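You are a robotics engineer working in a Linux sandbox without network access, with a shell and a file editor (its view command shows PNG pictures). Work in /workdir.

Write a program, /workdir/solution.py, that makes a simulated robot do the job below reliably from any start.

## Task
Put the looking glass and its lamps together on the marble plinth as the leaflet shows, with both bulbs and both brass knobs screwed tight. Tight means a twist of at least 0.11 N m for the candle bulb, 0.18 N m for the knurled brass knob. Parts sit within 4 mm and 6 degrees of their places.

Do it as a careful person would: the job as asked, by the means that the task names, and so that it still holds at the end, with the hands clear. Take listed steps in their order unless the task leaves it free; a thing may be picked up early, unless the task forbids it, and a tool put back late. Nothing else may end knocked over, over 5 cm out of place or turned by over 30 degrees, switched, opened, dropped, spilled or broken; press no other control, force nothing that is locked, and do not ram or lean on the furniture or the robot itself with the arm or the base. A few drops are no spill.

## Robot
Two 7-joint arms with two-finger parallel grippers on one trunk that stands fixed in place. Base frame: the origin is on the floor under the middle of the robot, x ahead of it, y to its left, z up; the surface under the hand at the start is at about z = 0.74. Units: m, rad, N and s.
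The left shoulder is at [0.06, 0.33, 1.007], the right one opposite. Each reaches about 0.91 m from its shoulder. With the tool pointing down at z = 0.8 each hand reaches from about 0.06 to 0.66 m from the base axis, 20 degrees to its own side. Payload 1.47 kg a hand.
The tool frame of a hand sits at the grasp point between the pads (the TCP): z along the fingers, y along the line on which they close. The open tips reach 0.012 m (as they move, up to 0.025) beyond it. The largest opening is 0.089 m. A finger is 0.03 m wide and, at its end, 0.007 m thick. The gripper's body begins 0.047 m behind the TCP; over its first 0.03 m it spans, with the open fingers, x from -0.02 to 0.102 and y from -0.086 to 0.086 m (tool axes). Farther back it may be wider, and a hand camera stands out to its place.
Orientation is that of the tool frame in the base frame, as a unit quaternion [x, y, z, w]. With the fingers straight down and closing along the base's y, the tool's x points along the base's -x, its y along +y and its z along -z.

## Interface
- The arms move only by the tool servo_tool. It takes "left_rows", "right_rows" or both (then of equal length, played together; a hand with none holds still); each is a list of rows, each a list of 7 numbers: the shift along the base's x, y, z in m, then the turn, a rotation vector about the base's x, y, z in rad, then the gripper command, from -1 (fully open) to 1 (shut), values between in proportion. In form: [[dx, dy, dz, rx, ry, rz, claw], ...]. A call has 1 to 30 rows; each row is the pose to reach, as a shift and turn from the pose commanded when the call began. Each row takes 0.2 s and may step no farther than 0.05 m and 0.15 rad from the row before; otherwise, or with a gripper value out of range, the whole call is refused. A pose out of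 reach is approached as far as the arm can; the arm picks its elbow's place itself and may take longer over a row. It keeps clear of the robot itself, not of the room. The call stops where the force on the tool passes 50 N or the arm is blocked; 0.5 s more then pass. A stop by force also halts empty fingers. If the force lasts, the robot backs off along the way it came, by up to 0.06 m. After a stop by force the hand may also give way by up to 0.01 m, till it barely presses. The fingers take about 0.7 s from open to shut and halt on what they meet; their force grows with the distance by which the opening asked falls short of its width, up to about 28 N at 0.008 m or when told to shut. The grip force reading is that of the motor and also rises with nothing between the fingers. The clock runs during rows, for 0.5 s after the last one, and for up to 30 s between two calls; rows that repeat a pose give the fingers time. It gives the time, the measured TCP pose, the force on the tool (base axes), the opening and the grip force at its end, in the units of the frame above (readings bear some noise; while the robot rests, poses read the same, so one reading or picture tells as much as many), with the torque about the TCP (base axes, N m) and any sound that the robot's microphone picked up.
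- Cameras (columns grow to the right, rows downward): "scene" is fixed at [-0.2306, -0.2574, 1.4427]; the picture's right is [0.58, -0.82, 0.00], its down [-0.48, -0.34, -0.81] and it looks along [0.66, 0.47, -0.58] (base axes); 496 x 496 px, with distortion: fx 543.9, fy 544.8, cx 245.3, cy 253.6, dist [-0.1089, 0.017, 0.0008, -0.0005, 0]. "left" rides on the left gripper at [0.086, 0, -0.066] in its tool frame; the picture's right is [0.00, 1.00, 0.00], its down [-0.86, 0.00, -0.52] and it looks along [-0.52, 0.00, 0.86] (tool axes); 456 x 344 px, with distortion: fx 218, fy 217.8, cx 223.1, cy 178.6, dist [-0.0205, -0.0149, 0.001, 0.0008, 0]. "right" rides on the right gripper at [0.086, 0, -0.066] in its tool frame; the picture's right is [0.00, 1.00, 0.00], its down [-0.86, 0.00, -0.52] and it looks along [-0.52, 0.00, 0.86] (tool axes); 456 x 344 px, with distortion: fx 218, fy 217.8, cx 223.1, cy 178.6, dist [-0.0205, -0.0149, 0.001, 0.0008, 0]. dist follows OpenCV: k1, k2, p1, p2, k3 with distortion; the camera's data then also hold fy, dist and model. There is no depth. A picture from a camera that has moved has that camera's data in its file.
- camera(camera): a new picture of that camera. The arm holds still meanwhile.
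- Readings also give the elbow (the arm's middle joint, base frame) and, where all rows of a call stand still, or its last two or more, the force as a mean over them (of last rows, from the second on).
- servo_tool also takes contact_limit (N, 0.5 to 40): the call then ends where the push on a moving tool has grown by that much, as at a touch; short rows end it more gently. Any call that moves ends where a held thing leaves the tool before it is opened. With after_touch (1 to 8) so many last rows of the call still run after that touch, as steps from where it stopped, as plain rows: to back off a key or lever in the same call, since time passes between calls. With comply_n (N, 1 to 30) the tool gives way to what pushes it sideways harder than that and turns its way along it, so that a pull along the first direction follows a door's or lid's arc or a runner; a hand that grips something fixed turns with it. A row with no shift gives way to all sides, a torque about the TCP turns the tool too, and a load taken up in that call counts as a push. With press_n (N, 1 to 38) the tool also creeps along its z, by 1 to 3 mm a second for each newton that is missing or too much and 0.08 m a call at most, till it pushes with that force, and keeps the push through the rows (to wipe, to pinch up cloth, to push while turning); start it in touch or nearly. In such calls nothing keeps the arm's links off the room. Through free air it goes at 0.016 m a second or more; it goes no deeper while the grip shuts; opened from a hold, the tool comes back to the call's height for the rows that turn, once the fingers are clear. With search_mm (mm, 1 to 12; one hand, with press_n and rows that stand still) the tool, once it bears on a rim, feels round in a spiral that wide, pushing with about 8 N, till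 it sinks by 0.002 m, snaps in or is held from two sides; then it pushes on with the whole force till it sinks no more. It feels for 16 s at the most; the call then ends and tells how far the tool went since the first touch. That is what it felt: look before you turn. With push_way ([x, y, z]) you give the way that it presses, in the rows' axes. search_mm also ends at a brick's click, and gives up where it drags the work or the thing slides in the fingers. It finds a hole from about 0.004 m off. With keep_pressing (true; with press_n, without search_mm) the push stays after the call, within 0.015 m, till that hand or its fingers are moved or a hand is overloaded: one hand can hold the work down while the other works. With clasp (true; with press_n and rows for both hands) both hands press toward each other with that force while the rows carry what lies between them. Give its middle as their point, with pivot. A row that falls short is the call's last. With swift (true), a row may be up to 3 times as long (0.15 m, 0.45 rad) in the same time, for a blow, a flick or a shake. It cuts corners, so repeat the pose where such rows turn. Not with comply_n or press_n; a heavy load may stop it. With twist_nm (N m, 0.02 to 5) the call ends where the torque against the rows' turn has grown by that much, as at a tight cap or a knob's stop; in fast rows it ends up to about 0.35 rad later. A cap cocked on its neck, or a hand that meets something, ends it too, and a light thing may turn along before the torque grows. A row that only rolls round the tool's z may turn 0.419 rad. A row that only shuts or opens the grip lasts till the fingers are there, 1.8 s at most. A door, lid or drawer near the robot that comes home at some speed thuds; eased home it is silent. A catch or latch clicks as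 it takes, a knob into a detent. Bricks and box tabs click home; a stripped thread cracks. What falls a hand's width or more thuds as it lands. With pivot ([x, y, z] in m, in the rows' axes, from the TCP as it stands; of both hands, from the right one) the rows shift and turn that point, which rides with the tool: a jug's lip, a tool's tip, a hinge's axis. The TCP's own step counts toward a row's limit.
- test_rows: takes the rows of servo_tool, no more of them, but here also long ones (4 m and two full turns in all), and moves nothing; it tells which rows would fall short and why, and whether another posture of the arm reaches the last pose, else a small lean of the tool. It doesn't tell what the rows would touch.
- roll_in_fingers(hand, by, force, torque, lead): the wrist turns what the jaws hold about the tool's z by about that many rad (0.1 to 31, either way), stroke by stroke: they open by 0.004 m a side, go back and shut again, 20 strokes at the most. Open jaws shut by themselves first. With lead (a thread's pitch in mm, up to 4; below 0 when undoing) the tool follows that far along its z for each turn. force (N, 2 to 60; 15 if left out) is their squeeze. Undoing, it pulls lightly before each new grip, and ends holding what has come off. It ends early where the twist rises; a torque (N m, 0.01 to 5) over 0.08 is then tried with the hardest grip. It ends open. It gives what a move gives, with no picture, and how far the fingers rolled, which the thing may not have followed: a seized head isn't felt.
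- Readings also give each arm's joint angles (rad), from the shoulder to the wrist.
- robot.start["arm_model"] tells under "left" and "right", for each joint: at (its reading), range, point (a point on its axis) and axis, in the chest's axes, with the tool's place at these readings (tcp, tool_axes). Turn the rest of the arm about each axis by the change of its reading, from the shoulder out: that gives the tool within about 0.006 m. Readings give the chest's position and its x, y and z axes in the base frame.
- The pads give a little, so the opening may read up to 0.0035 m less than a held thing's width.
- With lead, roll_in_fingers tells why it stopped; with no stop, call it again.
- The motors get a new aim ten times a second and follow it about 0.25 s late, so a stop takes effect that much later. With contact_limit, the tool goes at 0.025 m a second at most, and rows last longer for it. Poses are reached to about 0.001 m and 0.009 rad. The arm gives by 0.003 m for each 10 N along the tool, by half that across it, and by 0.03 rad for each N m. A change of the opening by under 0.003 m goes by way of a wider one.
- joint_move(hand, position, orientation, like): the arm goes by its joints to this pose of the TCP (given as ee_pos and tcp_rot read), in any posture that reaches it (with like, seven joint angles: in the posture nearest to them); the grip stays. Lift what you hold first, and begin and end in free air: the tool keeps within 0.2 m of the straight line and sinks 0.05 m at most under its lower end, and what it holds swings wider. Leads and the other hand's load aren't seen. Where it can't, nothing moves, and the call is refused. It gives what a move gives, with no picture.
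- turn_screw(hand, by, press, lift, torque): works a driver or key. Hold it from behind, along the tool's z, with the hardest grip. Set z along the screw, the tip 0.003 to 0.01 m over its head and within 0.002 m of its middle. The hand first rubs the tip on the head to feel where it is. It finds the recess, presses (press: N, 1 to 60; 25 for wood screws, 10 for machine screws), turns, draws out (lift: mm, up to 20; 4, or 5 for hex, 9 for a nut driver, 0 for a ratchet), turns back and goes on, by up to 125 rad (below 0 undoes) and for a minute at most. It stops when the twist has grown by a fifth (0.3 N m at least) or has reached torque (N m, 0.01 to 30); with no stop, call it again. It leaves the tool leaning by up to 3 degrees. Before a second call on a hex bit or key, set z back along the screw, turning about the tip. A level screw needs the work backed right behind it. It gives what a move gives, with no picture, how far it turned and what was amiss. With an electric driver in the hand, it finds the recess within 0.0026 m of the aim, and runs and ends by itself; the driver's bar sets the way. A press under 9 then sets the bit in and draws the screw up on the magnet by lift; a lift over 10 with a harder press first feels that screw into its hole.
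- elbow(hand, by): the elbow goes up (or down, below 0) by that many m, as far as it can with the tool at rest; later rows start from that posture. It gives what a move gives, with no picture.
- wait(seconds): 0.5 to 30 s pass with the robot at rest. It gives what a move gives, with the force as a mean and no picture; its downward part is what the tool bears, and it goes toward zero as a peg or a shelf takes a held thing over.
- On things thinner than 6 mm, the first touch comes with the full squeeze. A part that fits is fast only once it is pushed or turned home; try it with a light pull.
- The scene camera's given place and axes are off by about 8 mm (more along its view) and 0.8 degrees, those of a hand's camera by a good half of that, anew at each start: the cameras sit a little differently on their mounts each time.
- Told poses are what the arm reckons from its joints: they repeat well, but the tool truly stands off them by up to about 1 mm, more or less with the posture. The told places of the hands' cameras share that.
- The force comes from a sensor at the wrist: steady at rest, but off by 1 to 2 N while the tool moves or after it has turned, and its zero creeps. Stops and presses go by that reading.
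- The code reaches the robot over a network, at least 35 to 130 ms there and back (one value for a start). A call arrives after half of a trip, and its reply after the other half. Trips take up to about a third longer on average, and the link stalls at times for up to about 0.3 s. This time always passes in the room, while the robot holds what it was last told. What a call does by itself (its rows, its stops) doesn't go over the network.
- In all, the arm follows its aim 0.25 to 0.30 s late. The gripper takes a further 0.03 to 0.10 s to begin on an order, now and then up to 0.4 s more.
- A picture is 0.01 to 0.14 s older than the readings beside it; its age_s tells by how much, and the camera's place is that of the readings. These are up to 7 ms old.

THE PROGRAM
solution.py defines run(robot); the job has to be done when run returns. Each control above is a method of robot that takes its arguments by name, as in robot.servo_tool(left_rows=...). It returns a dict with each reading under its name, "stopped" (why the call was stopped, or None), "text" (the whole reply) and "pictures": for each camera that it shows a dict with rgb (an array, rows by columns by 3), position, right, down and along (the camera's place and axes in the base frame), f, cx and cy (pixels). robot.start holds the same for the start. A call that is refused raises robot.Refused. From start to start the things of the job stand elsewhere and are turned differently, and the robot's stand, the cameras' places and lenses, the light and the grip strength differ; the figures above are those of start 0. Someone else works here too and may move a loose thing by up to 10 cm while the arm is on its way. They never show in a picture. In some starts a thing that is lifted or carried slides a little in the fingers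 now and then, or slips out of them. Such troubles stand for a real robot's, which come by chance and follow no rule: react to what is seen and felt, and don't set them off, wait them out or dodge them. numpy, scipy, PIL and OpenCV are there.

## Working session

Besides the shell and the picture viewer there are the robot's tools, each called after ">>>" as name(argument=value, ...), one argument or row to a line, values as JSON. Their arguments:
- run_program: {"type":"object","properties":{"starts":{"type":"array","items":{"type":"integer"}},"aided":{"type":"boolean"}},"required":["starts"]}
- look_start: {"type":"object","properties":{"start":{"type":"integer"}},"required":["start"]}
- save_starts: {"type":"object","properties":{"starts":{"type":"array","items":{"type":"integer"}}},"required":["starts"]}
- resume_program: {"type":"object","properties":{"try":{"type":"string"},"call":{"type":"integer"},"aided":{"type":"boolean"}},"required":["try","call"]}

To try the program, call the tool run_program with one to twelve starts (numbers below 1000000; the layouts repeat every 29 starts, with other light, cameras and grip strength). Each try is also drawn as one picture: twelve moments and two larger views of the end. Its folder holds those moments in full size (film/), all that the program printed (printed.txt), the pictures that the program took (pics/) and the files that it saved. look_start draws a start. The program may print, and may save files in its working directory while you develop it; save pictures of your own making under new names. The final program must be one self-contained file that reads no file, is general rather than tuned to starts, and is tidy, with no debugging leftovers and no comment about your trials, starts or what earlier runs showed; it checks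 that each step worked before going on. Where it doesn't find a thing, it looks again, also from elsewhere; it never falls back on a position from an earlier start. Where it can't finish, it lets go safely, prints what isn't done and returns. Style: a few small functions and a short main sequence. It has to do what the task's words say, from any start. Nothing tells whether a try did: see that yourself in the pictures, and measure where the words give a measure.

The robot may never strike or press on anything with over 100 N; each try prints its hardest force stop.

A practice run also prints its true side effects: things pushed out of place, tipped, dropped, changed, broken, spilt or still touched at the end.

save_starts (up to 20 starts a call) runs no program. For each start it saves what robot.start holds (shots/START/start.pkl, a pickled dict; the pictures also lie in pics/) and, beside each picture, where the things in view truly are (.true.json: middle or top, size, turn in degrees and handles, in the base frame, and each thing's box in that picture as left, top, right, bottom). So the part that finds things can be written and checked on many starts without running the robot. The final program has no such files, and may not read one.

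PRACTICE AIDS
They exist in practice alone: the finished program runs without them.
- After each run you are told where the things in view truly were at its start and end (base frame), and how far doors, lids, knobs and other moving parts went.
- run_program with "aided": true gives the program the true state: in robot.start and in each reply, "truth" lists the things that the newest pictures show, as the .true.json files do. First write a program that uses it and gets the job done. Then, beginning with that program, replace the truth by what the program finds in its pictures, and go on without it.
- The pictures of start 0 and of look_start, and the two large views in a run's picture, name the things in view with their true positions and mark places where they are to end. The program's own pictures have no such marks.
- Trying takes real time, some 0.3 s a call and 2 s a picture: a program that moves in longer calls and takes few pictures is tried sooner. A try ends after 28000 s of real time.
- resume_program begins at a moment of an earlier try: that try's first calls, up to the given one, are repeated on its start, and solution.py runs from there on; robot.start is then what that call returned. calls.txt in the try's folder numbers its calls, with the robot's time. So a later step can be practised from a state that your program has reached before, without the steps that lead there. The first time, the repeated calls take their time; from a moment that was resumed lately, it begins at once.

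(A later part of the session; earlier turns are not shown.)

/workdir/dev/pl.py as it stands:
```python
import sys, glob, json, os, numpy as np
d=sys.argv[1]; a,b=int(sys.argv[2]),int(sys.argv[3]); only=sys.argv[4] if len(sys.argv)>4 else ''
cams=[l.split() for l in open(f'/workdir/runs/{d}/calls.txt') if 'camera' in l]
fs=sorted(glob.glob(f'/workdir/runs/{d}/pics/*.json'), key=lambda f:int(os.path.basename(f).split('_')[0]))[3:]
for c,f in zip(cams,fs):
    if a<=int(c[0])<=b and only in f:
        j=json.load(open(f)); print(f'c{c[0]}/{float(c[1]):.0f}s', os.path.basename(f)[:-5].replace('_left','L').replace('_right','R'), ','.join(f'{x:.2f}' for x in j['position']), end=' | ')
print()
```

View /workdir/runs/045_start241/film.png

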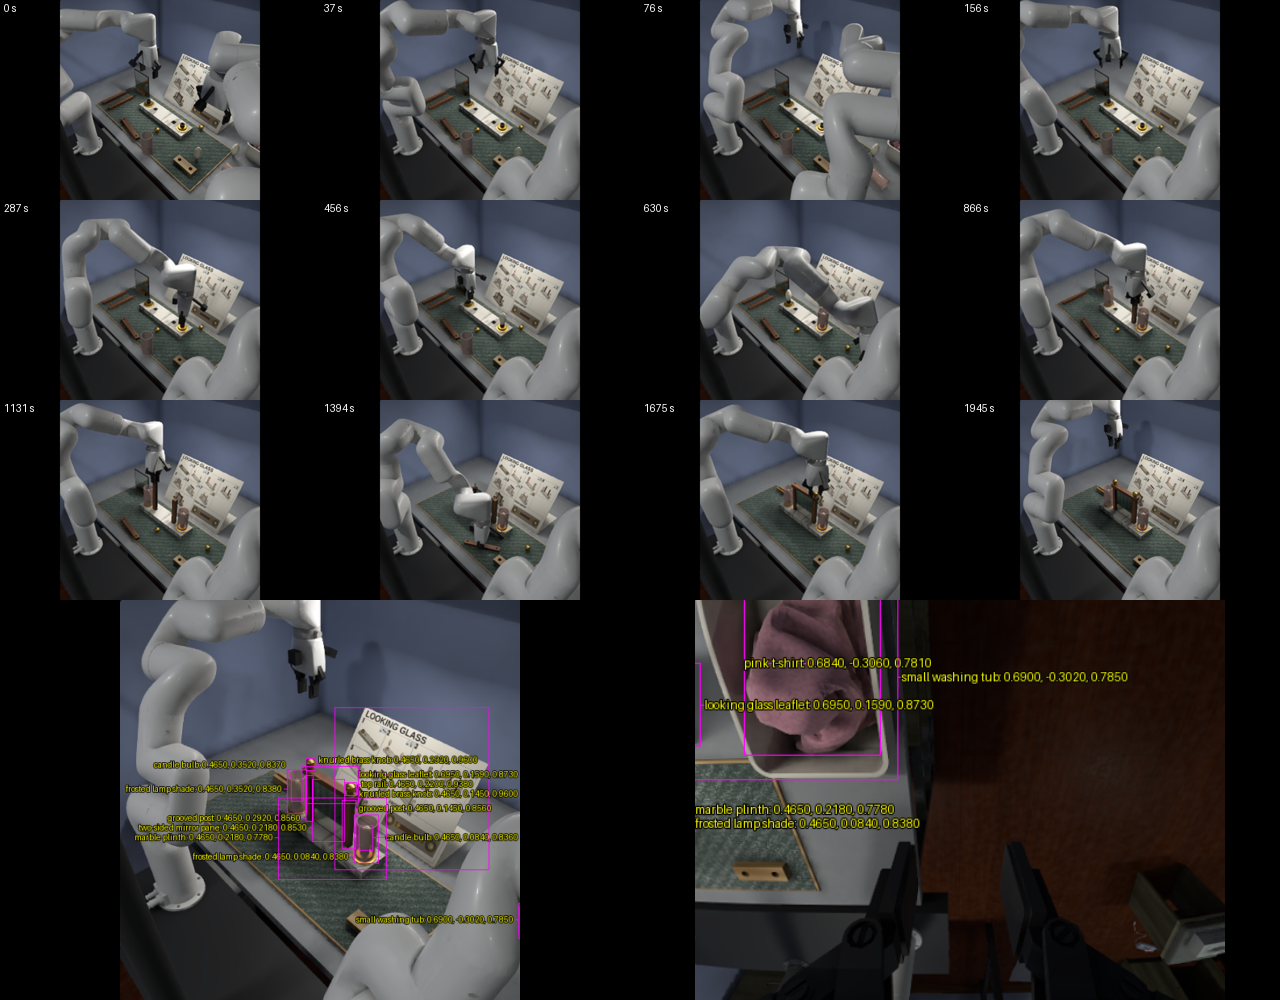

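>>> run_program(
  starts=[247,248,249,250,251,252,254,255,256,257,258,259],
)

```text
start 247: the program ran to its end; ended at 2180 s after 957 calls; force stops 0; side effects: none; picture: runs/046_start247/film.png
truly, at the start (base frame, m): frosted lamp shade middle [0.478, -0.082, 0.805], turned -175.0 degrees; grooved post middle [0.425, 0.518, 0.758], turned -90.0 degrees; frosted lamp shade middle [0.321, -0.127, 0.805], turned 39.0 degrees; grooved post middle [0.425, 0.448, 0.758], turned -90.0 degrees; two-sided mirror pane middle [0.585, 0.453, 0.823], turned -90.0 degrees; top rail middle [0.341, -0.015, 0.756], turned 5.0 degrees; candle bulb middle [0.302, 0.091, 0.794], turned -162.0 degrees; knurled brass knob middle [0.435, 0.176, 0.762], turned 12.0 degrees; candle bulb middle [0.563, -0.236, 0.786], turned -166.0 degrees; knurled brass knob middle [0.36, -0.232, 0.754], turned -112.0 degrees; marble plinth middle [0.515, 0.168, 0.778], turned -90.0 degrees; green felt board middle [0.455, 0.168, 0.756], turned -90.0 degrees; looking glass leaflet middle [0.753, 0.152, 0.873], turned -87.0 degrees; pink t-shirt middle [0.734, -0.356, 0.781], its own corners (two of the hem, then the upper outer ends) [[0.815, -0.359, 0.745], [0.729, -0.379, 0.746], [0.714, -0.274, 0.755], [0.792, -0.415, 0.75]], the middle of its top edge [0.639, -0.302, 0.745], 16% lying open; small washing tub middle [0.74, -0.352, 0.785], turned 90.0 degrees
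truly, at the end (base frame, m): frosted lamp shade middle [0.515, 0.034, 0.838], turned 94.0 degrees; grooved post middle [0.515, 0.242, 0.856], turned -92.0 degrees; frosted lamp shade middle [0.515, 0.302, 0.838], turned 84.0 degrees; grooved post middle [0.515, 0.095, 0.856], turned 88.0 degrees; two-sided mirror pane middle [0.515, 0.168, 0.853], turned -90.0 degrees; top rail middle [0.515, 0.168, 0.938], turned -90.0 degrees; candle bulb middle [0.515, 0.034, 0.836], turned 154.0 degrees; knurled brass knob middle [0.515, 0.095, 0.96], turned -29.0 degrees; candle bulb middle [0.515, 0.302, 0.836], turned -69.0 degrees; knurled brass knob middle [0.515, 0.242, 0.96], turned -57.0 degrees; pink t-shirt middle [0.734, -0.356, 0.781], its own corners (two of the hem, then the upper outer ends) [[0.815, -0.359, 0.745], [0.729, -0.379, 0.746], [0.714, -0.274, 0.755], [0.792, -0.415, 0.75]], the middle of its top edge [0.639, -0.302, 0.745], 16% lying open; small washing tub middle [0.74, -0.352, 0.785], turned 90.0 degrees; looking glass leaflet middle [0.753, 0.152, 0.873], turned -87.0 degrees; marble plinth middle [0.515, 0.168, 0.778], turned -90.0 degrees
truly, parts that move: pedal bin lid turns from 0 (shut) to 94 (open) degrees: -0 at the start, -0 to -0 on the way, -0 at the end
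Trying again: the post does not go into its place.
Trying again: the post slipped out of the fingers.
The looking glass is put together.

start 248: the program ran to its end; ended at 1892 s after 778 calls; force stops 0; side effects: none; picture: runs/046_start248/film.png
truly, at the start (base frame, m): frosted lamp shade middle [0.443, -0.118, 0.805], turned 73.0 degrees; grooved post middle [0.425, 0.468, 0.758], turned -90.0 degrees; frosted lamp shade middle [0.369, -0.321, 0.797], turned 157.0 degrees; grooved post middle [0.425, 0.398, 0.758], turned -90.0 degrees; two-sided mirror pane middle [0.585, 0.403, 0.823], turned -90.0 degrees; top rail middle [0.307, 0.132, 0.756], turned -70.0 degrees; candle bulb middle [0.406, 0.125, 0.794], turned 40.0 degrees; knurled brass knob middle [0.515, -0.261, 0.762], turned -14.0 degrees; candle bulb middle [0.326, -0.036, 0.794], turned 38.0 degrees; knurled brass knob middle [0.419, 0.013, 0.762], turned -37.0 degrees; marble plinth middle [0.515, 0.118, 0.778], turned -90.0 degrees; green felt board middle [0.455, 0.118, 0.756], turned -90.0 degrees; looking glass leaflet middle [0.752, 0.219, 0.873], turned -86.0 degrees
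truly, at the end (base frame, m): frosted lamp shade middle [0.516, -0.016, 0.838], turned -92.0 degrees; grooved post middle [0.515, 0.193, 0.856], turned -93.0 degrees; frosted lamp shade middle [0.515, 0.253, 0.838], turned -72.0 degrees; grooved post middle [0.515, 0.044, 0.856], turned 87.0 degrees; two-sided mirror pane middle [0.515, 0.119, 0.853], turned 91.0 degrees; top rail middle [0.514, 0.118, 0.938], turned 90.0 degrees; candle bulb middle [0.515, -0.016, 0.836], turned -153.0 degrees; knurled brass knob middle [0.515, 0.193, 0.96], turned -130.0 degrees; candle bulb middle [0.515, 0.252, 0.837], turned -133.0 degrees; knurled brass knob middle [0.515, 0.044, 0.96], turned -163.0 degrees; pink t-shirt middle [0.734, -0.406, 0.781], its own corners (two of the hem, then the upper outer ends) [[0.815, -0.41, 0.745], [0.729, -0.429, 0.746], [0.713, -0.324, 0.755], [0.792, -0.465, 0.75]], the middle of its top edge [0.639, -0.353, 0.745], 16% lying open; small washing tub middle [0.74, -0.402, 0.785], turned 90.0 degrees; looking glass leaflet middle [0.752, 0.219, 0.873], turned -86.0 degrees
truly, parts that move: pedal bin lid turns from 0 (shut) to 94 (open) degrees: -0 at the start, -0 to -0 on the way, -0 at the end
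Trying again: the post is not where it was seen.
The looking glass is put together.

start 249: the program ran to its end; ended at 1827 s after 790 calls; force stops 0; side effects: none; picture: runs/046_start249/film.png
truly, at the start (base frame, m): frosted lamp shade middle [0.456, 0.263, 0.805], turned 35.0 degrees; grooved post middle [0.475, 0.568, 0.758], turned -90.0 degrees; frosted lamp shade middle [0.641, -0.153, 0.805], turned -16.0 degrees; grooved post middle [0.475, 0.498, 0.758], turned -90.0 degrees; two-sided mirror pane middle [0.635, 0.503, 0.823], turned -90.0 degrees; top rail middle [0.416, 0.07, 0.756], turned -37.0 degrees; candle bulb middle [0.674, -0.04, 0.786], turned 40.0 degrees; knurled brass knob middle [0.367, 0.356, 0.762], turned 52.0 degrees; candle bulb middle [0.522, -0.202, 0.786], turned 113.0 degrees; knurled brass knob middle [0.35, -0.12, 0.762], turned -62.0 degrees; green felt board middle [0.505, 0.218, 0.756], turned -90.0 degrees; marble plinth middle [0.565, 0.218, 0.778], turned -90.0 degrees; pink t-shirt middle [0.784, -0.306, 0.781], its own corners (two of the hem, then the upper outer ends) [[0.865, -0.31, 0.745], [0.779, -0.329, 0.746], [0.763, -0.224, 0.755], [0.842, -0.365, 0.75]], the middle of its top edge [0.689, -0.253, 0.745], 16% lying open
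truly, at the end (base frame, m): frosted lamp shade middle [0.565, 0.084, 0.838], turned -115.0 degrees; grooved post middle [0.565, 0.292, 0.856], turned -93.0 degrees; frosted lamp shade middle [0.565, 0.352, 0.838], turned 161.0 degrees; grooved post middle [0.565, 0.144, 0.856], turned 87.0 degrees; two-sided mirror pane middle [0.565, 0.218, 0.853], turned 91.0 degrees; top rail middle [0.564, 0.218, 0.938], turned 91.0 degrees; candle bulb middle [0.565, 0.084, 0.837], turned 87.0 degrees; knurled brass knob middle [0.565, 0.144, 0.96], turned -120.0 degrees; candle bulb middle [0.565, 0.352, 0.836], turned -126.0 degrees; knurled brass knob middle [0.565, 0.292, 0.96], turned -17.0 degrees; pink t-shirt middle [0.784, -0.306, 0.781], its own corners (two of the hem, then the upper outer ends) [[0.865, -0.31, 0.745], [0.779, -0.329, 0.746], [0.763, -0.224, 0.755], [0.842, -0.365, 0.75]], the middle of its top edge [0.689, -0.253, 0.745], 16% lying open; looking glass leaflet middle [0.803, 0.255, 0.873], turned -96.0 degrees; small washing tub middle [0.79, -0.302, 0.785], turned 90.0 degrees; marble plinth middle [0.565, 0.218, 0.778], turned -90.0 degrees; green felt board middle [0.505, 0.218, 0.756], turned -90.0 degrees
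truly, parts that move: pedal bin lid turns from 0 (shut) to 94 (open) degrees: -0 at the start, -0 to -0 on the way, -0 at the end
Trying again: the post does not go into its place.
Trying again: the rail slipped out of the fingers.
The looking glass is put together.

start 250: the program ran to its end; ended at 1715 s after 711 calls; force stops 0; side effects: none; picture: runs/046_start250/film.png
truly, at the start (base frame, m): frosted lamp shade middle [0.388, -0.044, 0.805], turned 7.0 degrees; grooved post middle [0.375, 0.518, 0.758], turned -90.0 degrees; frosted lamp shade middle [0.552, 0.045, 0.805], turned 176.0 degrees; grooved post middle [0.375, 0.448, 0.758], turned -90.0 degrees; two-sided mirror pane middle [0.535, 0.453, 0.823], turned -90.0 degrees; top rail middle [0.355, 0.258, 0.756], turned -70.0 degrees; candle bulb middle [0.558, 0.112, 0.794], turned -9.0 degrees; knurled brass knob middle [0.307, -0.295, 0.752], turned 129.0 degrees; candle bulb middle [0.25, -0.157, 0.794], turned 162.0 degrees; knurled brass knob middle [0.247, 0.254, 0.762], turned 131.0 degrees; marble plinth middle [0.465, 0.168, 0.778], turned -90.0 degrees; green felt board middle [0.405, 0.168, 0.756], turned -90.0 degrees; looking glass leaflet middle [0.721, 0.059, 0.873], turned -94.0 degrees
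truly, at the end (base frame, m): frosted lamp shade middle [0.465, 0.302, 0.838], turned 127.0 degrees; grooved post middle [0.465, 0.242, 0.856], turned -93.0 degrees; frosted lamp shade middle [0.465, 0.034, 0.838], turned 26.0 degrees; grooved post middle [0.465, 0.095, 0.856], turned 89.0 degrees; two-sided mirror pane middle [0.465, 0.168, 0.853], turned 90.0 degrees; top rail middle [0.464, 0.169, 0.938], turned -90.0 degrees; candle bulb middle [0.465, 0.034, 0.836], turned -98.0 degrees; knurled brass knob middle [0.465, 0.242, 0.96], turned 175.0 degrees; candle bulb middle [0.464, 0.302, 0.837], turned -30.0 degrees; knurled brass knob middle [0.465, 0.095, 0.96], turned -50.0 degrees; pink t-shirt middle [0.684, -0.356, 0.781], its own corners (two of the hem, then the upper outer ends) [[0.765, -0.359, 0.745], [0.679, -0.379, 0.746], [0.664, -0.274, 0.755], [0.742, -0.415, 0.75]], the middle of its top edge [0.589, -0.302, 0.745], 16% lying open; small washing tub middle [0.69, -0.352, 0.785], turned 90.0 degrees
truly, parts that move: pedal bin lid turns from 0 (shut) to 94 (open) degrees: -0 at the start, -0 to -0 on the way, -0 at the end
Trying again: joint_move was refused: it found no way there; nothing moved.
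The looking glass is put together.

start 251: the program ran to its end; ended at 1856 s after 752 calls; force stops 0; side effects: none; picture: runs/046_start251/film.png
truly, at the start (base frame, m): frosted lamp shade middle [0.252, -0.198, 0.805], turned 61.0 degrees; grooved post middle [0.375, 0.518, 0.758], turned -90.0 degrees; frosted lamp shade middle [0.414, -0.08, 0.805], turned 154.0 degrees; grooved post middle [0.375, 0.448, 0.758], turned -90.0 degrees; two-sided mirror pane middle [0.535, 0.453, 0.823], turned -90.0 degrees; top rail middle [0.317, 0.14, 0.756], turned 108.0 degrees; candle bulb middle [0.531, -0.181, 0.794], turned -116.0 degrees; knurled brass knob middle [0.374, 0.396, 0.762], turned 107.0 degrees; candle bulb middle [0.265, -0.076, 0.794], turned 130.0 degrees; knurled brass knob middle [0.381, 0.275, 0.762], turned -33.0 degrees; marble plinth middle [0.465, 0.168, 0.778], turned -90.0 degrees; green felt board middle [0.405, 0.168, 0.756], turned -90.0 degrees; looking glass leaflet middle [0.724, 0.238, 0.873], turned -87.0 degrees; pink t-shirt middle [0.684, -0.356, 0.781], its own corners (two of the hem, then the upper outer ends) [[0.765, -0.359, 0.745], [0.679, -0.379, 0.746], [0.664, -0.274, 0.755], [0.742, -0.415, 0.75]], the middle of its top edge [0.589, -0.302, 0.745], 16% lying open; small washing tub middle [0.69, -0.352, 0.785], turned 90.0 degrees
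truly, at the end (base frame, m): frosted lamp shade middle [0.465, 0.303, 0.838], turned 121.0 degrees; grooved post middle [0.465, 0.242, 0.856], turned -93.0 degrees; frosted lamp shade middle [0.465, 0.034, 0.838], turned 124.0 degrees; grooved post middle [0.465, 0.094, 0.856], turned 87.0 degrees; two-sided mirror pane middle [0.465, 0.167, 0.853], turned 90.0 degrees; top rail middle [0.465, 0.168, 0.938], turned -89.0 degrees; candle bulb middle [0.465, 0.034, 0.837], turned -158.0 degrees; knurled brass knob middle [0.465, 0.242, 0.96], turned 31.0 degrees; candle bulb middle [0.465, 0.302, 0.836], turned -109.0 degrees; knurled brass knob middle [0.465, 0.094, 0.96], turned 94.0 degrees; pink t-shirt middle [0.684, -0.356, 0.781], its own corners (two of the hem, then the upper outer ends) [[0.765, -0.359, 0.745], [0.679, -0.379, 0.746], [0.664, -0.274, 0.755], [0.742, -0.415, 0.75]], the middle of its top edge [0.589, -0.302, 0.745], 16% lying open; small washing tub middle [0.69, -0.352, 0.785], turned 90.0 degrees; looking glass leaflet middle [0.724, 0.238, 0.873], turned -87.0 degrees
truly, parts that move: pedal bin lid turns from 0 (shut) to 94 (open) degrees: -0 at the start, -0 to -0 on the way, -0 at the end
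Trying again: the knob slipped out of the fingers.
The looking glass is put together.

start 252: the program ran to its end; ended at 1859 s after 782 calls; force stops 0; side effects: none; picture: runs/046_start252/film.png
truly, at the start (base frame, m): frosted lamp shade middle [0.418, 0.018, 0.805], turned 76.0 degrees; grooved post middle [0.425, 0.468, 0.758], turned -90.0 degrees; frosted lamp shade middle [0.571, -0.249, 0.805], turned -36.0 degrees; grooved post middle [0.425, 0.398, 0.758], turned -90.0 degrees; two-sided mirror pane middle [0.585, 0.403, 0.823], turned -90.0 degrees; top rail middle [0.352, 0.264, 0.756], turned 50.0 degrees; candle bulb middle [0.277, -0.114, 0.786], turned 13.0 degrees; knurled brass knob middle [0.324, 0.1, 0.762], turned -117.0 degrees; candle bulb middle [0.392, -0.24, 0.794], turned -55.0 degrees; knurled brass knob middle [0.296, 0.016, 0.762], turned -53.0 degrees; marble plinth middle [0.515, 0.118, 0.778], turned -90.0 degrees; green felt board middle [0.455, 0.118, 0.756], turned -90.0 degrees; looking glass leaflet middle [0.775, 0.121, 0.873], turned -82.0 degrees
truly, at the end (base frame, m): frosted lamp shade middle [0.515, -0.015, 0.838], turned -57.0 degrees; grooved post middle [0.515, 0.192, 0.856], turned -93.0 degrees; frosted lamp shade middle [0.515, 0.252, 0.838], turned -124.0 degrees; grooved post middle [0.515, 0.044, 0.856], turned 88.0 degrees; two-sided mirror pane middle [0.515, 0.119, 0.853], turned 90.0 degrees; top rail middle [0.514, 0.118, 0.938], turned -90.0 degrees; candle bulb middle [0.515, 0.252, 0.836], turned 118.0 degrees; knurled brass knob middle [0.515, 0.044, 0.96], turned 149.0 degrees; candle bulb middle [0.515, -0.016, 0.837], turned 172.0 degrees; knurled brass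 knob middle [0.515, 0.192, 0.96], turned -81.0 degrees; pink t-shirt middle [0.734, -0.406, 0.781], its own corners (two of the hem, then the upper outer ends) [[0.815, -0.409, 0.745], [0.729, -0.429, 0.746], [0.714, -0.324, 0.755], [0.792, -0.465, 0.75]], the middle of its top edge [0.639, -0.352, 0.745], 16% lying open; small washing tub middle [0.74, -0.402, 0.785], turned 90.0 degrees
Trying again: the shade does not go into its place.
The looking glass is put together.

start 254: the program ran to its end; ended at 2147 s after 926 calls; force stops 0; side effects: none; picture: runs/046_start254/film.png
truly, at the start (base frame, m): frosted lamp shade middle [0.5, -0.106, 0.805], turned 16.0 degrees; grooved post middle [0.425, 0.468, 0.758], turned -90.0 degrees; frosted lamp shade middle [0.427, -0.226, 0.805], turned -131.0 degrees; grooved post middle [0.425, 0.398, 0.758], turned -90.0 degrees; two-sided mirror pane middle [0.585, 0.403, 0.823], turned -90.0 degrees; top rail middle [0.318, 0.083, 0.756], turned 94.0 degrees; candle bulb middle [0.414, 0.024, 0.794], turned 60.0 degrees; knurled brass knob middle [0.298, -0.2, 0.762], turned 110.0 degrees; candle bulb middle [0.605, -0.054, 0.794], turned 86.0 degrees; knurled brass knob middle [0.638, -0.174, 0.754], turned -149.0 degrees; green felt board middle [0.455, 0.118, 0.756], turned -90.0 degrees; marble plinth middle [0.515, 0.118, 0.778], turned -90.0 degrees
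truly, at the end (base frame, m): frosted lamp shade middle [0.514, -0.015, 0.838], turned -105.0 degrees; grooved post middle [0.515, 0.192, 0.856], turned -92.0 degrees; frosted lamp shade middle [0.516, 0.252, 0.838], turned -132.0 degrees; grooved post middle [0.515, 0.045, 0.856], turned 88.0 degrees; two-sided mirror pane middle [0.515, 0.118, 0.853], turned 90.0 degrees; top rail middle [0.514, 0.117, 0.938], turned 91.0 degrees; candle bulb middle [0.515, 0.252, 0.837], turned -118.0 degrees; knurled brass knob middle [0.515, 0.191, 0.96], turned 119.0 degrees; candle bulb middle [0.515, -0.016, 0.836], turned 176.0 degrees; knurled brass knob middle [0.515, 0.045, 0.96], turned -149.0 degrees; pink t-shirt middle [0.734, -0.406, 0.781], its own corners (two of the hem, then the upper outer ends) [[0.815, -0.409, 0.745], [0.729, -0.429, 0.746], [0.714, -0.324, 0.755], [0.792, -0.465, 0.75]], the middle of its top edge [0.639, -0.352, 0.745], 16% lying open; small washing tub middle [0.74, -0.402, 0.785], turned 90.0 degrees
Trying again: the shade is not where it was seen.
Trying again: the shade is not where it was seen.
Trying again: the shade is not where it was seen.
Trying again: the post does not go into its place.
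Trying again: the post is not where it was seen.
Trying again: the pane slipped out of the fingers.
The looking glass is put together.

start 255: the program ran to its end; ended at 1907 s after 816 calls; force stops 0; side effects: none; picture: runs/046_start255/film.png
truly, at the start (base frame, m): frosted lamp shade middle [0.523, -0.116, 0.805], turned 159.0 degrees; grooved post middle [0.375, 0.518, 0.758], turned -90.0 degrees; frosted lamp shade middle [0.356, -0.22, 0.805], turned 88.0 degrees; grooved post middle [0.375, 0.448, 0.758], turned -90.0 degrees; two-sided mirror pane middle [0.535, 0.453, 0.823], turned -90.0 degrees; top rail middle [0.383, 0.072, 0.756], turned -86.0 degrees; candle bulb middle [0.248, -0.165, 0.794], turned -70.0 degrees; knurled brass knob middle [0.541, -0.19, 0.762], turned 172.0 degrees; candle bulb middle [0.597, -0.122, 0.786], turned 12.0 degrees; knurled brass knob middle [0.345, 0.258, 0.762], turned -37.0 degrees; marble plinth middle [0.465, 0.168, 0.778], turned -90.0 degrees; green felt board middle [0.405, 0.168, 0.756], turned -90.0 degrees; looking glass leaflet middle [0.722, 0.201, 0.873], turned -97.0 degrees
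truly, at the end (base frame, m): frosted lamp shade middle [0.465, 0.034, 0.838], turned 144.0 degrees; grooved post middle [0.465, 0.243, 0.856], turned -93.0 degrees; frosted lamp shade middle [0.466, 0.303, 0.838], turned -91.0 degrees; grooved post middle [0.465, 0.094, 0.856], turned 89.0 degrees; two-sided mirror pane middle [0.465, 0.169, 0.853], turned 91.0 degrees; top rail middle [0.465, 0.168, 0.938], turned 91.0 degrees; knurled brass knob middle [0.465, 0.243, 0.96], turned -117.0 degrees; candle bulb middle [0.465, 0.034, 0.836], turned -18.0 degrees; knurled brass knob middle [0.465, 0.094, 0.96], turned 75.0 degrees; pink t-shirt middle [0.684, -0.356, 0.781], its own corners (two of the hem, then the upper outer ends) [[0.765, -0.359, 0.745], [0.679, -0.379, 0.746], [0.664, -0.274, 0.755], [0.742, -0.415, 0.75]], the middle of its top edge [0.589, -0.302, 0.745], 16% lying open; small washing tub middle [0.69, -0.352, 0.785], turned 90.0 degrees; looking glass leaflet middle [0.722, 0.201, 0.873], turned -97.0 degrees
truly, parts that move: pedal bin lid turns from 0 (shut) to 94 (open) degrees: -0 at the start, -0 to -0 on the way, -0 at the end
Trying again: the post is not where it was seen.
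The looking glass is put together.

start 256: the program ran to its end; ended at 1808 s after 738 calls; force stops 0; side effects: none; picture: runs/046_start256/film.png
truly, at the start (base frame, m): frosted lamp shade middle [0.578, -0.22, 0.805], turned 115.0 degrees; grooved post middle [0.425, 0.468, 0.758], turned -90.0 degrees; frosted lamp shade middle [0.48, -0.25, 0.805], turned -174.0 degrees; grooved post middle [0.425, 0.398, 0.758], turned -90.0 degrees; two-sided mirror pane middle [0.585, 0.403, 0.823], turned -90.0 degrees; top rail middle [0.401, 0.023, 0.756], turned 99.0 degrees; candle bulb middle [0.466, -0.097, 0.794], turned 166.0 degrees; knurled brass knob middle [0.282, -0.269, 0.754], turned -120.0 degrees; candle bulb middle [0.411, -0.174, 0.794], turned -155.0 degrees; knurled brass knob middle [0.422, 0.24, 0.762], turned 80.0 degrees; marble plinth middle [0.515, 0.118, 0.778], turned -90.0 degrees; green felt board middle [0.455, 0.118, 0.756], turned -90.0 degrees; looking glass leaflet middle [0.757, 0.092, 0.873], turned -92.0 degrees; pink t-shirt middle [0.734, -0.406, 0.781], its own corners (two of the hem, then the upper outer ends) [[0.815, -0.409, 0.745], [0.729, -0.429, 0.746], [0.714, -0.324, 0.755], [0.792, -0.465, 0.75]], the middle of its top edge [0.639, -0.352, 0.745], 16% lying open; small washing tub middle [0.74, -0.402, 0.785], turned 90.0 degrees
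truly, at the end (base frame, m): frosted lamp shade middle [0.515, -0.016, 0.838], turned -171.0 degrees; grooved post middle [0.515, 0.192, 0.856], turned -93.0 degrees; frosted lamp shade middle [0.516, 0.252, 0.838], turned -23.0 degrees; grooved post middle [0.515, 0.045, 0.856], turned 88.0 degrees; two-sided mirror pane middle [0.515, 0.119, 0.853], turned 90.0 degrees; top rail middle [0.514, 0.118, 0.938], turned -90.0 degrees; candle bulb middle [0.515, -0.015, 0.836], turned 166.0 degrees; knurled brass knob middle [0.515, 0.192, 0.96], turned -10.0 degrees; candle bulb middle [0.515, 0.253, 0.837], turned -17.0 degrees; knurled brass knob middle [0.515, 0.045, 0.96], turned -104.0 degrees; pink t-shirt middle [0.734, -0.406, 0.781], its own corners (two of the hem, then the upper outer ends) [[0.815, -0.409, 0.745], [0.729, -0.429, 0.746], [0.714, -0.324, 0.755], [0.792, -0.465, 0.75]], the middle of its top edge [0.639, -0.352, 0.745], 16% lying open; small washing tub middle [0.74, -0.402, 0.785], turned 90.0 degrees
truly, parts that move: pedal bin lid turns from 0 (shut) to 94 (open) degrees: -0 at the start, -0 to -0 on the way, -0 at the end
The looking glass is put together.

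start 257: the program ran to its end; ended at 1980 s after 805 calls; force stops 0; side effects: none; picture: runs/046_start257/film.png
truly, at the start (base frame, m): frosted lamp shade middle [0.383, -0.019, 0.805], turned 159.0 degrees; grooved post middle [0.425, 0.468, 0.758], turned -90.0 degrees; frosted lamp shade middle [0.505, -0.37, 0.766], turned -2.0 degrees; grooved post middle [0.425, 0.398, 0.758], turned -90.0 degrees; two-sided mirror pane middle [0.585, 0.403, 0.823], turned -90.0 degrees; top rail middle [0.367, 0.115, 0.756], turned 180.0 degrees; candle bulb middle [0.313, -0.212, 0.794], turned 85.0 degrees; knurled brass knob middle [0.419, 0.265, 0.762], turned -1.0 degrees; candle bulb middle [0.428, -0.113, 0.794], turned -74.0 degrees; knurled brass knob middle [0.656, 0.082, 0.754], turned -148.0 degrees; marble plinth middle [0.515, 0.118, 0.778], turned -90.0 degrees; green felt board middle [0.455, 0.118, 0.756], turned -90.0 degrees
truly, at the end (base frame, m): frosted lamp shade middle [0.515, -0.016, 0.838], turned -67.0 degrees; grooved post middle [0.515, 0.193, 0.856], turned -92.0 degrees; frosted lamp shade middle [0.515, 0.252, 0.838], turned -87.0 degrees; grooved post middle [0.515, 0.044, 0.856], turned 88.0 degrees; two-sided mirror pane middle [0.515, 0.118, 0.853], turned -90.0 degrees; top rail middle [0.515, 0.117, 0.938], turned 91.0 degrees; candle bulb middle [0.515, 0.252, 0.837], turned 103.0 degrees; knurled brass knob middle [0.515, 0.193, 0.96], turned 153.0 degrees; candle bulb middle [0.515, -0.016, 0.836], turned -59.0 degrees; knurled brass knob middle [0.515, 0.044, 0.96], turned -154.0 degrees; pink t-shirt middle [0.734, -0.406, 0.781], its own corners (two of the hem, then the upper outer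 ends) [[0.815, -0.409, 0.745], [0.729, -0.429, 0.746], [0.714, -0.324, 0.755], [0.792, -0.465, 0.75]], the middle of its top edge [0.639, -0.352, 0.745], 16% lying open; small washing tub middle [0.74, -0.402, 0.785], turned 90.0 degrees
truly, parts that move: pedal bin lid turns from 0 (shut) to 94 (open) degrees: -0 at the start, -0 to -0 on the way, -0 at the end
The looking glass is put together.

start 258: the program ran to its end; ended at 2711 s after 1299 calls; force stops 0; side effects: none; picture: runs/046_start258/film.png
truly, at the start (base frame, m): frosted lamp shade middle [0.547, -0.101, 0.805], turned 80.0 degrees; grooved post middle [0.375, 0.518, 0.758], turned -90.0 degrees; frosted lamp shade middle [0.385, -0.301, 0.797], turned -144.0 degrees; grooved post middle [0.375, 0.448, 0.758], turned -90.0 degrees; two-sided mirror pane middle [0.535, 0.453, 0.823], turned -90.0 degrees; top rail middle [0.26, 0.26, 0.756], turned -55.0 degrees; candle bulb middle [0.371, 0.151, 0.794], turned -169.0 degrees; knurled brass knob middle [0.55, 0.212, 0.762], turned 148.0 degrees; candle bulb middle [0.273, -0.148, 0.794], turned -172.0 degrees; knurled brass knob middle [0.398, -0.035, 0.762], turned -14.0 degrees; marble plinth middle [0.465, 0.168, 0.778], turned -90.0 degrees; green felt board middle [0.405, 0.168, 0.756], turned -90.0 degrees; looking glass leaflet middle [0.71, 0.188, 0.873], turned -90.0 degrees; pink t-shirt middle [0.684, -0.356, 0.781], its own corners (two of the hem, then the upper outer ends) [[0.765, -0.359, 0.745], [0.679, -0.379, 0.746], [0.664, -0.274, 0.755], [0.742, -0.415, 0.75]], the middle of its top edge [0.589, -0.302, 0.745], 16% lying open; small washing tub middle [0.69, -0.352, 0.785], turned 90.0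 degrees
truly, at the end (base frame, m): frosted lamp shade middle [0.465, 0.035, 0.838], turned -115.0 degrees; grooved post middle [0.465, 0.242, 0.856], turned -90.0 degrees; frosted lamp shade middle [0.465, 0.302, 0.838], turned -11.0 degrees; grooved post middle [0.465, 0.095, 0.856], turned 90.0 degrees; two-sided mirror pane middle [0.465, 0.168, 0.853], turned 90.0 degrees; top rail middle [0.465, 0.168, 0.938], turned 90.0 degrees; candle bulb middle [0.465, 0.034, 0.837], turned 148.0 degrees; knurled brass knob middle [0.464, -0.129, 0.76], turned -68.0 degrees; candle bulb middle [0.465, 0.302, 0.836], turned -67.0 degrees; knurled brass knob middle [0.36, 0.51, 0.762], turned 137.0 degrees; pink t-shirt middle [0.684, -0.356, 0.781], its own corners (two of the hem, then the upper outer ends) [[0.765, -0.359, 0.745], [0.679, -0.379, 0.746], [0.664, -0.274, 0.755], [0.742, -0.415, 0.75]], the middle of its top edge [0.589, -0.302, 0.745], 16% lying open; small washing tub middle [0.69, -0.352, 0.785], turned 90.0 degrees; looking glass leaflet middle [0.712, 0.188, 0.873], turned -90.0 degrees
truly, parts that move: pedal bin lid turns from 0 (shut) to 94 (open) degrees: -0 at the start, -0 to -0 on the way, -0 at the end
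Trying again: the shade does not go into its place.
Trying again: the post is not where it was seen.
Trying again: the knob slipped out of the fingers.
Trying again: the knob slipped out of the fingers.
Trying again: it is not clear how to take the knob.
Not done: the knob could not be fitted; a knob is not fitted; a knob is not fitted.

start 259: the program ran to its end; ended at 2458 s after 1115 calls; force stops 0; side effects: none; picture: runs/046_start259/film.png
truly, at the start (base frame, m): frosted lamp shade middle [0.489, -0.179, 0.805], turned -132.0 degrees; grooved post middle [0.375, 0.468, 0.758], turned -90.0 degrees; frosted lamp shade middle [0.333, -0.354, 0.766], turned -177.0 degrees; grooved post middle [0.375, 0.398, 0.758], turned -90.0 degrees; two-sided mirror pane middle [0.535, 0.403, 0.823], turned -90.0 degrees; top rail middle [0.303, 0.254, 0.756], turned 103.0 degrees; candle bulb middle [0.276, -0.032, 0.794], turned -6.0 degrees; knurled brass knob middle [0.252, -0.258, 0.762], turned 73.0 degrees; candle bulb middle [0.329, -0.099, 0.794], turned 159.0 degrees; knurled brass knob middle [0.231, -0.174, 0.754], turned 100.0 degrees; marble plinth middle [0.465, 0.118, 0.778], turned -90.0 degrees; green felt board middle [0.405, 0.118, 0.756], turned -90.0 degrees; looking glass leaflet middle [0.736, 0.134, 0.873], turned -91.0 degrees; pink t-shirt middle [0.684, -0.406, 0.781], its own corners (two of the hem, then the upper outer ends) [[0.765, -0.409, 0.745], [0.679, -0.429, 0.746], [0.664, -0.324, 0.755], [0.742, -0.465, 0.75]], the middle of its top edge [0.589, -0.352, 0.745], 16% lying open; small washing tub middle [0.69, -0.402, 0.785], turned 90.0 degrees
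truly, at the end (base frame, m): frosted lamp shade middle [0.465, -0.016, 0.838], turned 41.0 degrees; grooved post middle [0.465, 0.192, 0.856], turned -93.0 degrees; frosted lamp shade middle [0.465, 0.252, 0.838], turned -139.0 degrees; grooved post middle [0.465, 0.045, 0.856], turned 88.0 degrees; two-sided mirror pane middle [0.465, 0.118, 0.853], turned 90.0 degrees; top rail middle [0.465, 0.12, 0.938], turned 91.0 degrees; candle bulb middle [0.464, 0.252, 0.837], turned 161.0 degrees; knurled brass knob middle [0.465, 0.192, 0.96], turned -101.0 degrees; candle bulb middle [0.465, -0.016, 0.837], turned 85.0 degrees; knurled brass knob middle [0.465, 0.045, 0.96], turned -94.0 degrees; pink t-shirt middle [0.684, -0.406, 0.781], its own corners (two of the hem, then the upper outer ends) [[0.765, -0.409, 0.745], [0.679, -0.429, 0.746], [0.664, -0.324, 0.755], [0.742, -0.465, 0.75]], the middle of its top edge [0.589, -0.352, 0.745], 16% lying open; small washing tub middle [0.69, -0.402, 0.785], turned 90.0 degrees; looking glass leaflet middle [0.736, 0.134, 0.873], turned -91.0 degrees
truly, parts that move: pedal bin lid turns from 0 (shut) to 94 (open) degrees: -0 at the start, -0 to -0 on the way, -0 at the end
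Trying again: the shade does not go into its place.
Trying again: the shade does not go into its place.
Trying again: the post slipped out of the fingers.
Trying again: the rail slipped out of the fingers.
Trying again: the rail slipped out of the fingers.
Trying again: the rail slipped out of the fingers.
The looking glass is put together.
```

```bash
cd /workdir; tail -5 /tmp/kall.txt | cut -c1-150; python3 dev/pl.py 046_start258 760 1299 | tr '|' '\n' | awk '{split($3,a,","); if (a[3]<0.86) printf "%s |", $0}'; echo; grep roll runs/046_start258/calls.txt; grep roll runs/046_start255/calls.txt; python3 dev/pl.py 046_start255 740 816
```

```text
24 calls 460 rail 34
25 calls 568 rail 33 knR(4)
26 calls 488 rail 37 knL(3).
27 calls 543 rail 34
28 calls 519 rail 40
 c772/1555s 826L 0.40,0.58,0.84  | c812/1619s 867L 0.46,-0.10,0.85  | c863/1706s 919L 0.41,-0.14,0.85  | c886/1744s 942L 0.42,-0.14,0.85  | c890/1749s 947L 0.41,-0.13,0.79  | c926/1836s 983L 0.45,0.51,0.84  | c962/1921s 1020L 0.36,0.59,0.84  | c998/2004s 1057L 0.36,0.42,0.84  | c1034/2086s 1094L 0.29,0.55,0.84  | c1070/2171s 1131L 0.44,0.55,0.84  | c1142/2342s 1204L 0.41,0.42,0.82  | c1178/2424s 1241L 0.30,0.52,0.82  | c1282/2680s 1347L 0.25,0.51,0.85  | c1286/2686s 1351L 0.25,0.51,0.79  |  |
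133 299.7 s roll_in_fingers
134 320.3 s roll_in_fingers
174 453.4 s roll_in_fingers
175 477.2 s roll_in_fingers
136 303.0 s roll_in_fingers
137 325.7 s roll_in_fingers
177 456.3 s roll_in_fingers
178 477.7 s roll_in_fingers
725 1519.5 s roll_in_fingers
726 1580.0 s roll_in_fingers
727 1614.3 s roll_in_fingers
794 1779.2 s roll_in_fingers
795 1839.6 s roll_in_fingers
796 1886.3 s roll_in_fingers
c742/1630s 796L 0.46,0.08,1.02 | c745/1633s 799L 0.46,0.08,1.07 | c751/1643s 805R 0.47,-0.31,1.09 | c754/1646s 808R 0.66,-0.26,1.09 | c757/1650s 811R 0.61,-0.07,1.09 | c760/1654s 814R 0.42,-0.12,1.09 | c767/1674s 821L 0.52,-0.11,0.91 | c771/1679s 825L 0.52,-0.11,0.85 | c799/1888s 855L 0.54,0.20,1.05 | c802/1891s 858L 0.54,0.20,1.10 | c811/1902s 867L 0.46,0.08,1.02 | c814/1904s 870L 0.46,0.08,1.07 | 
```

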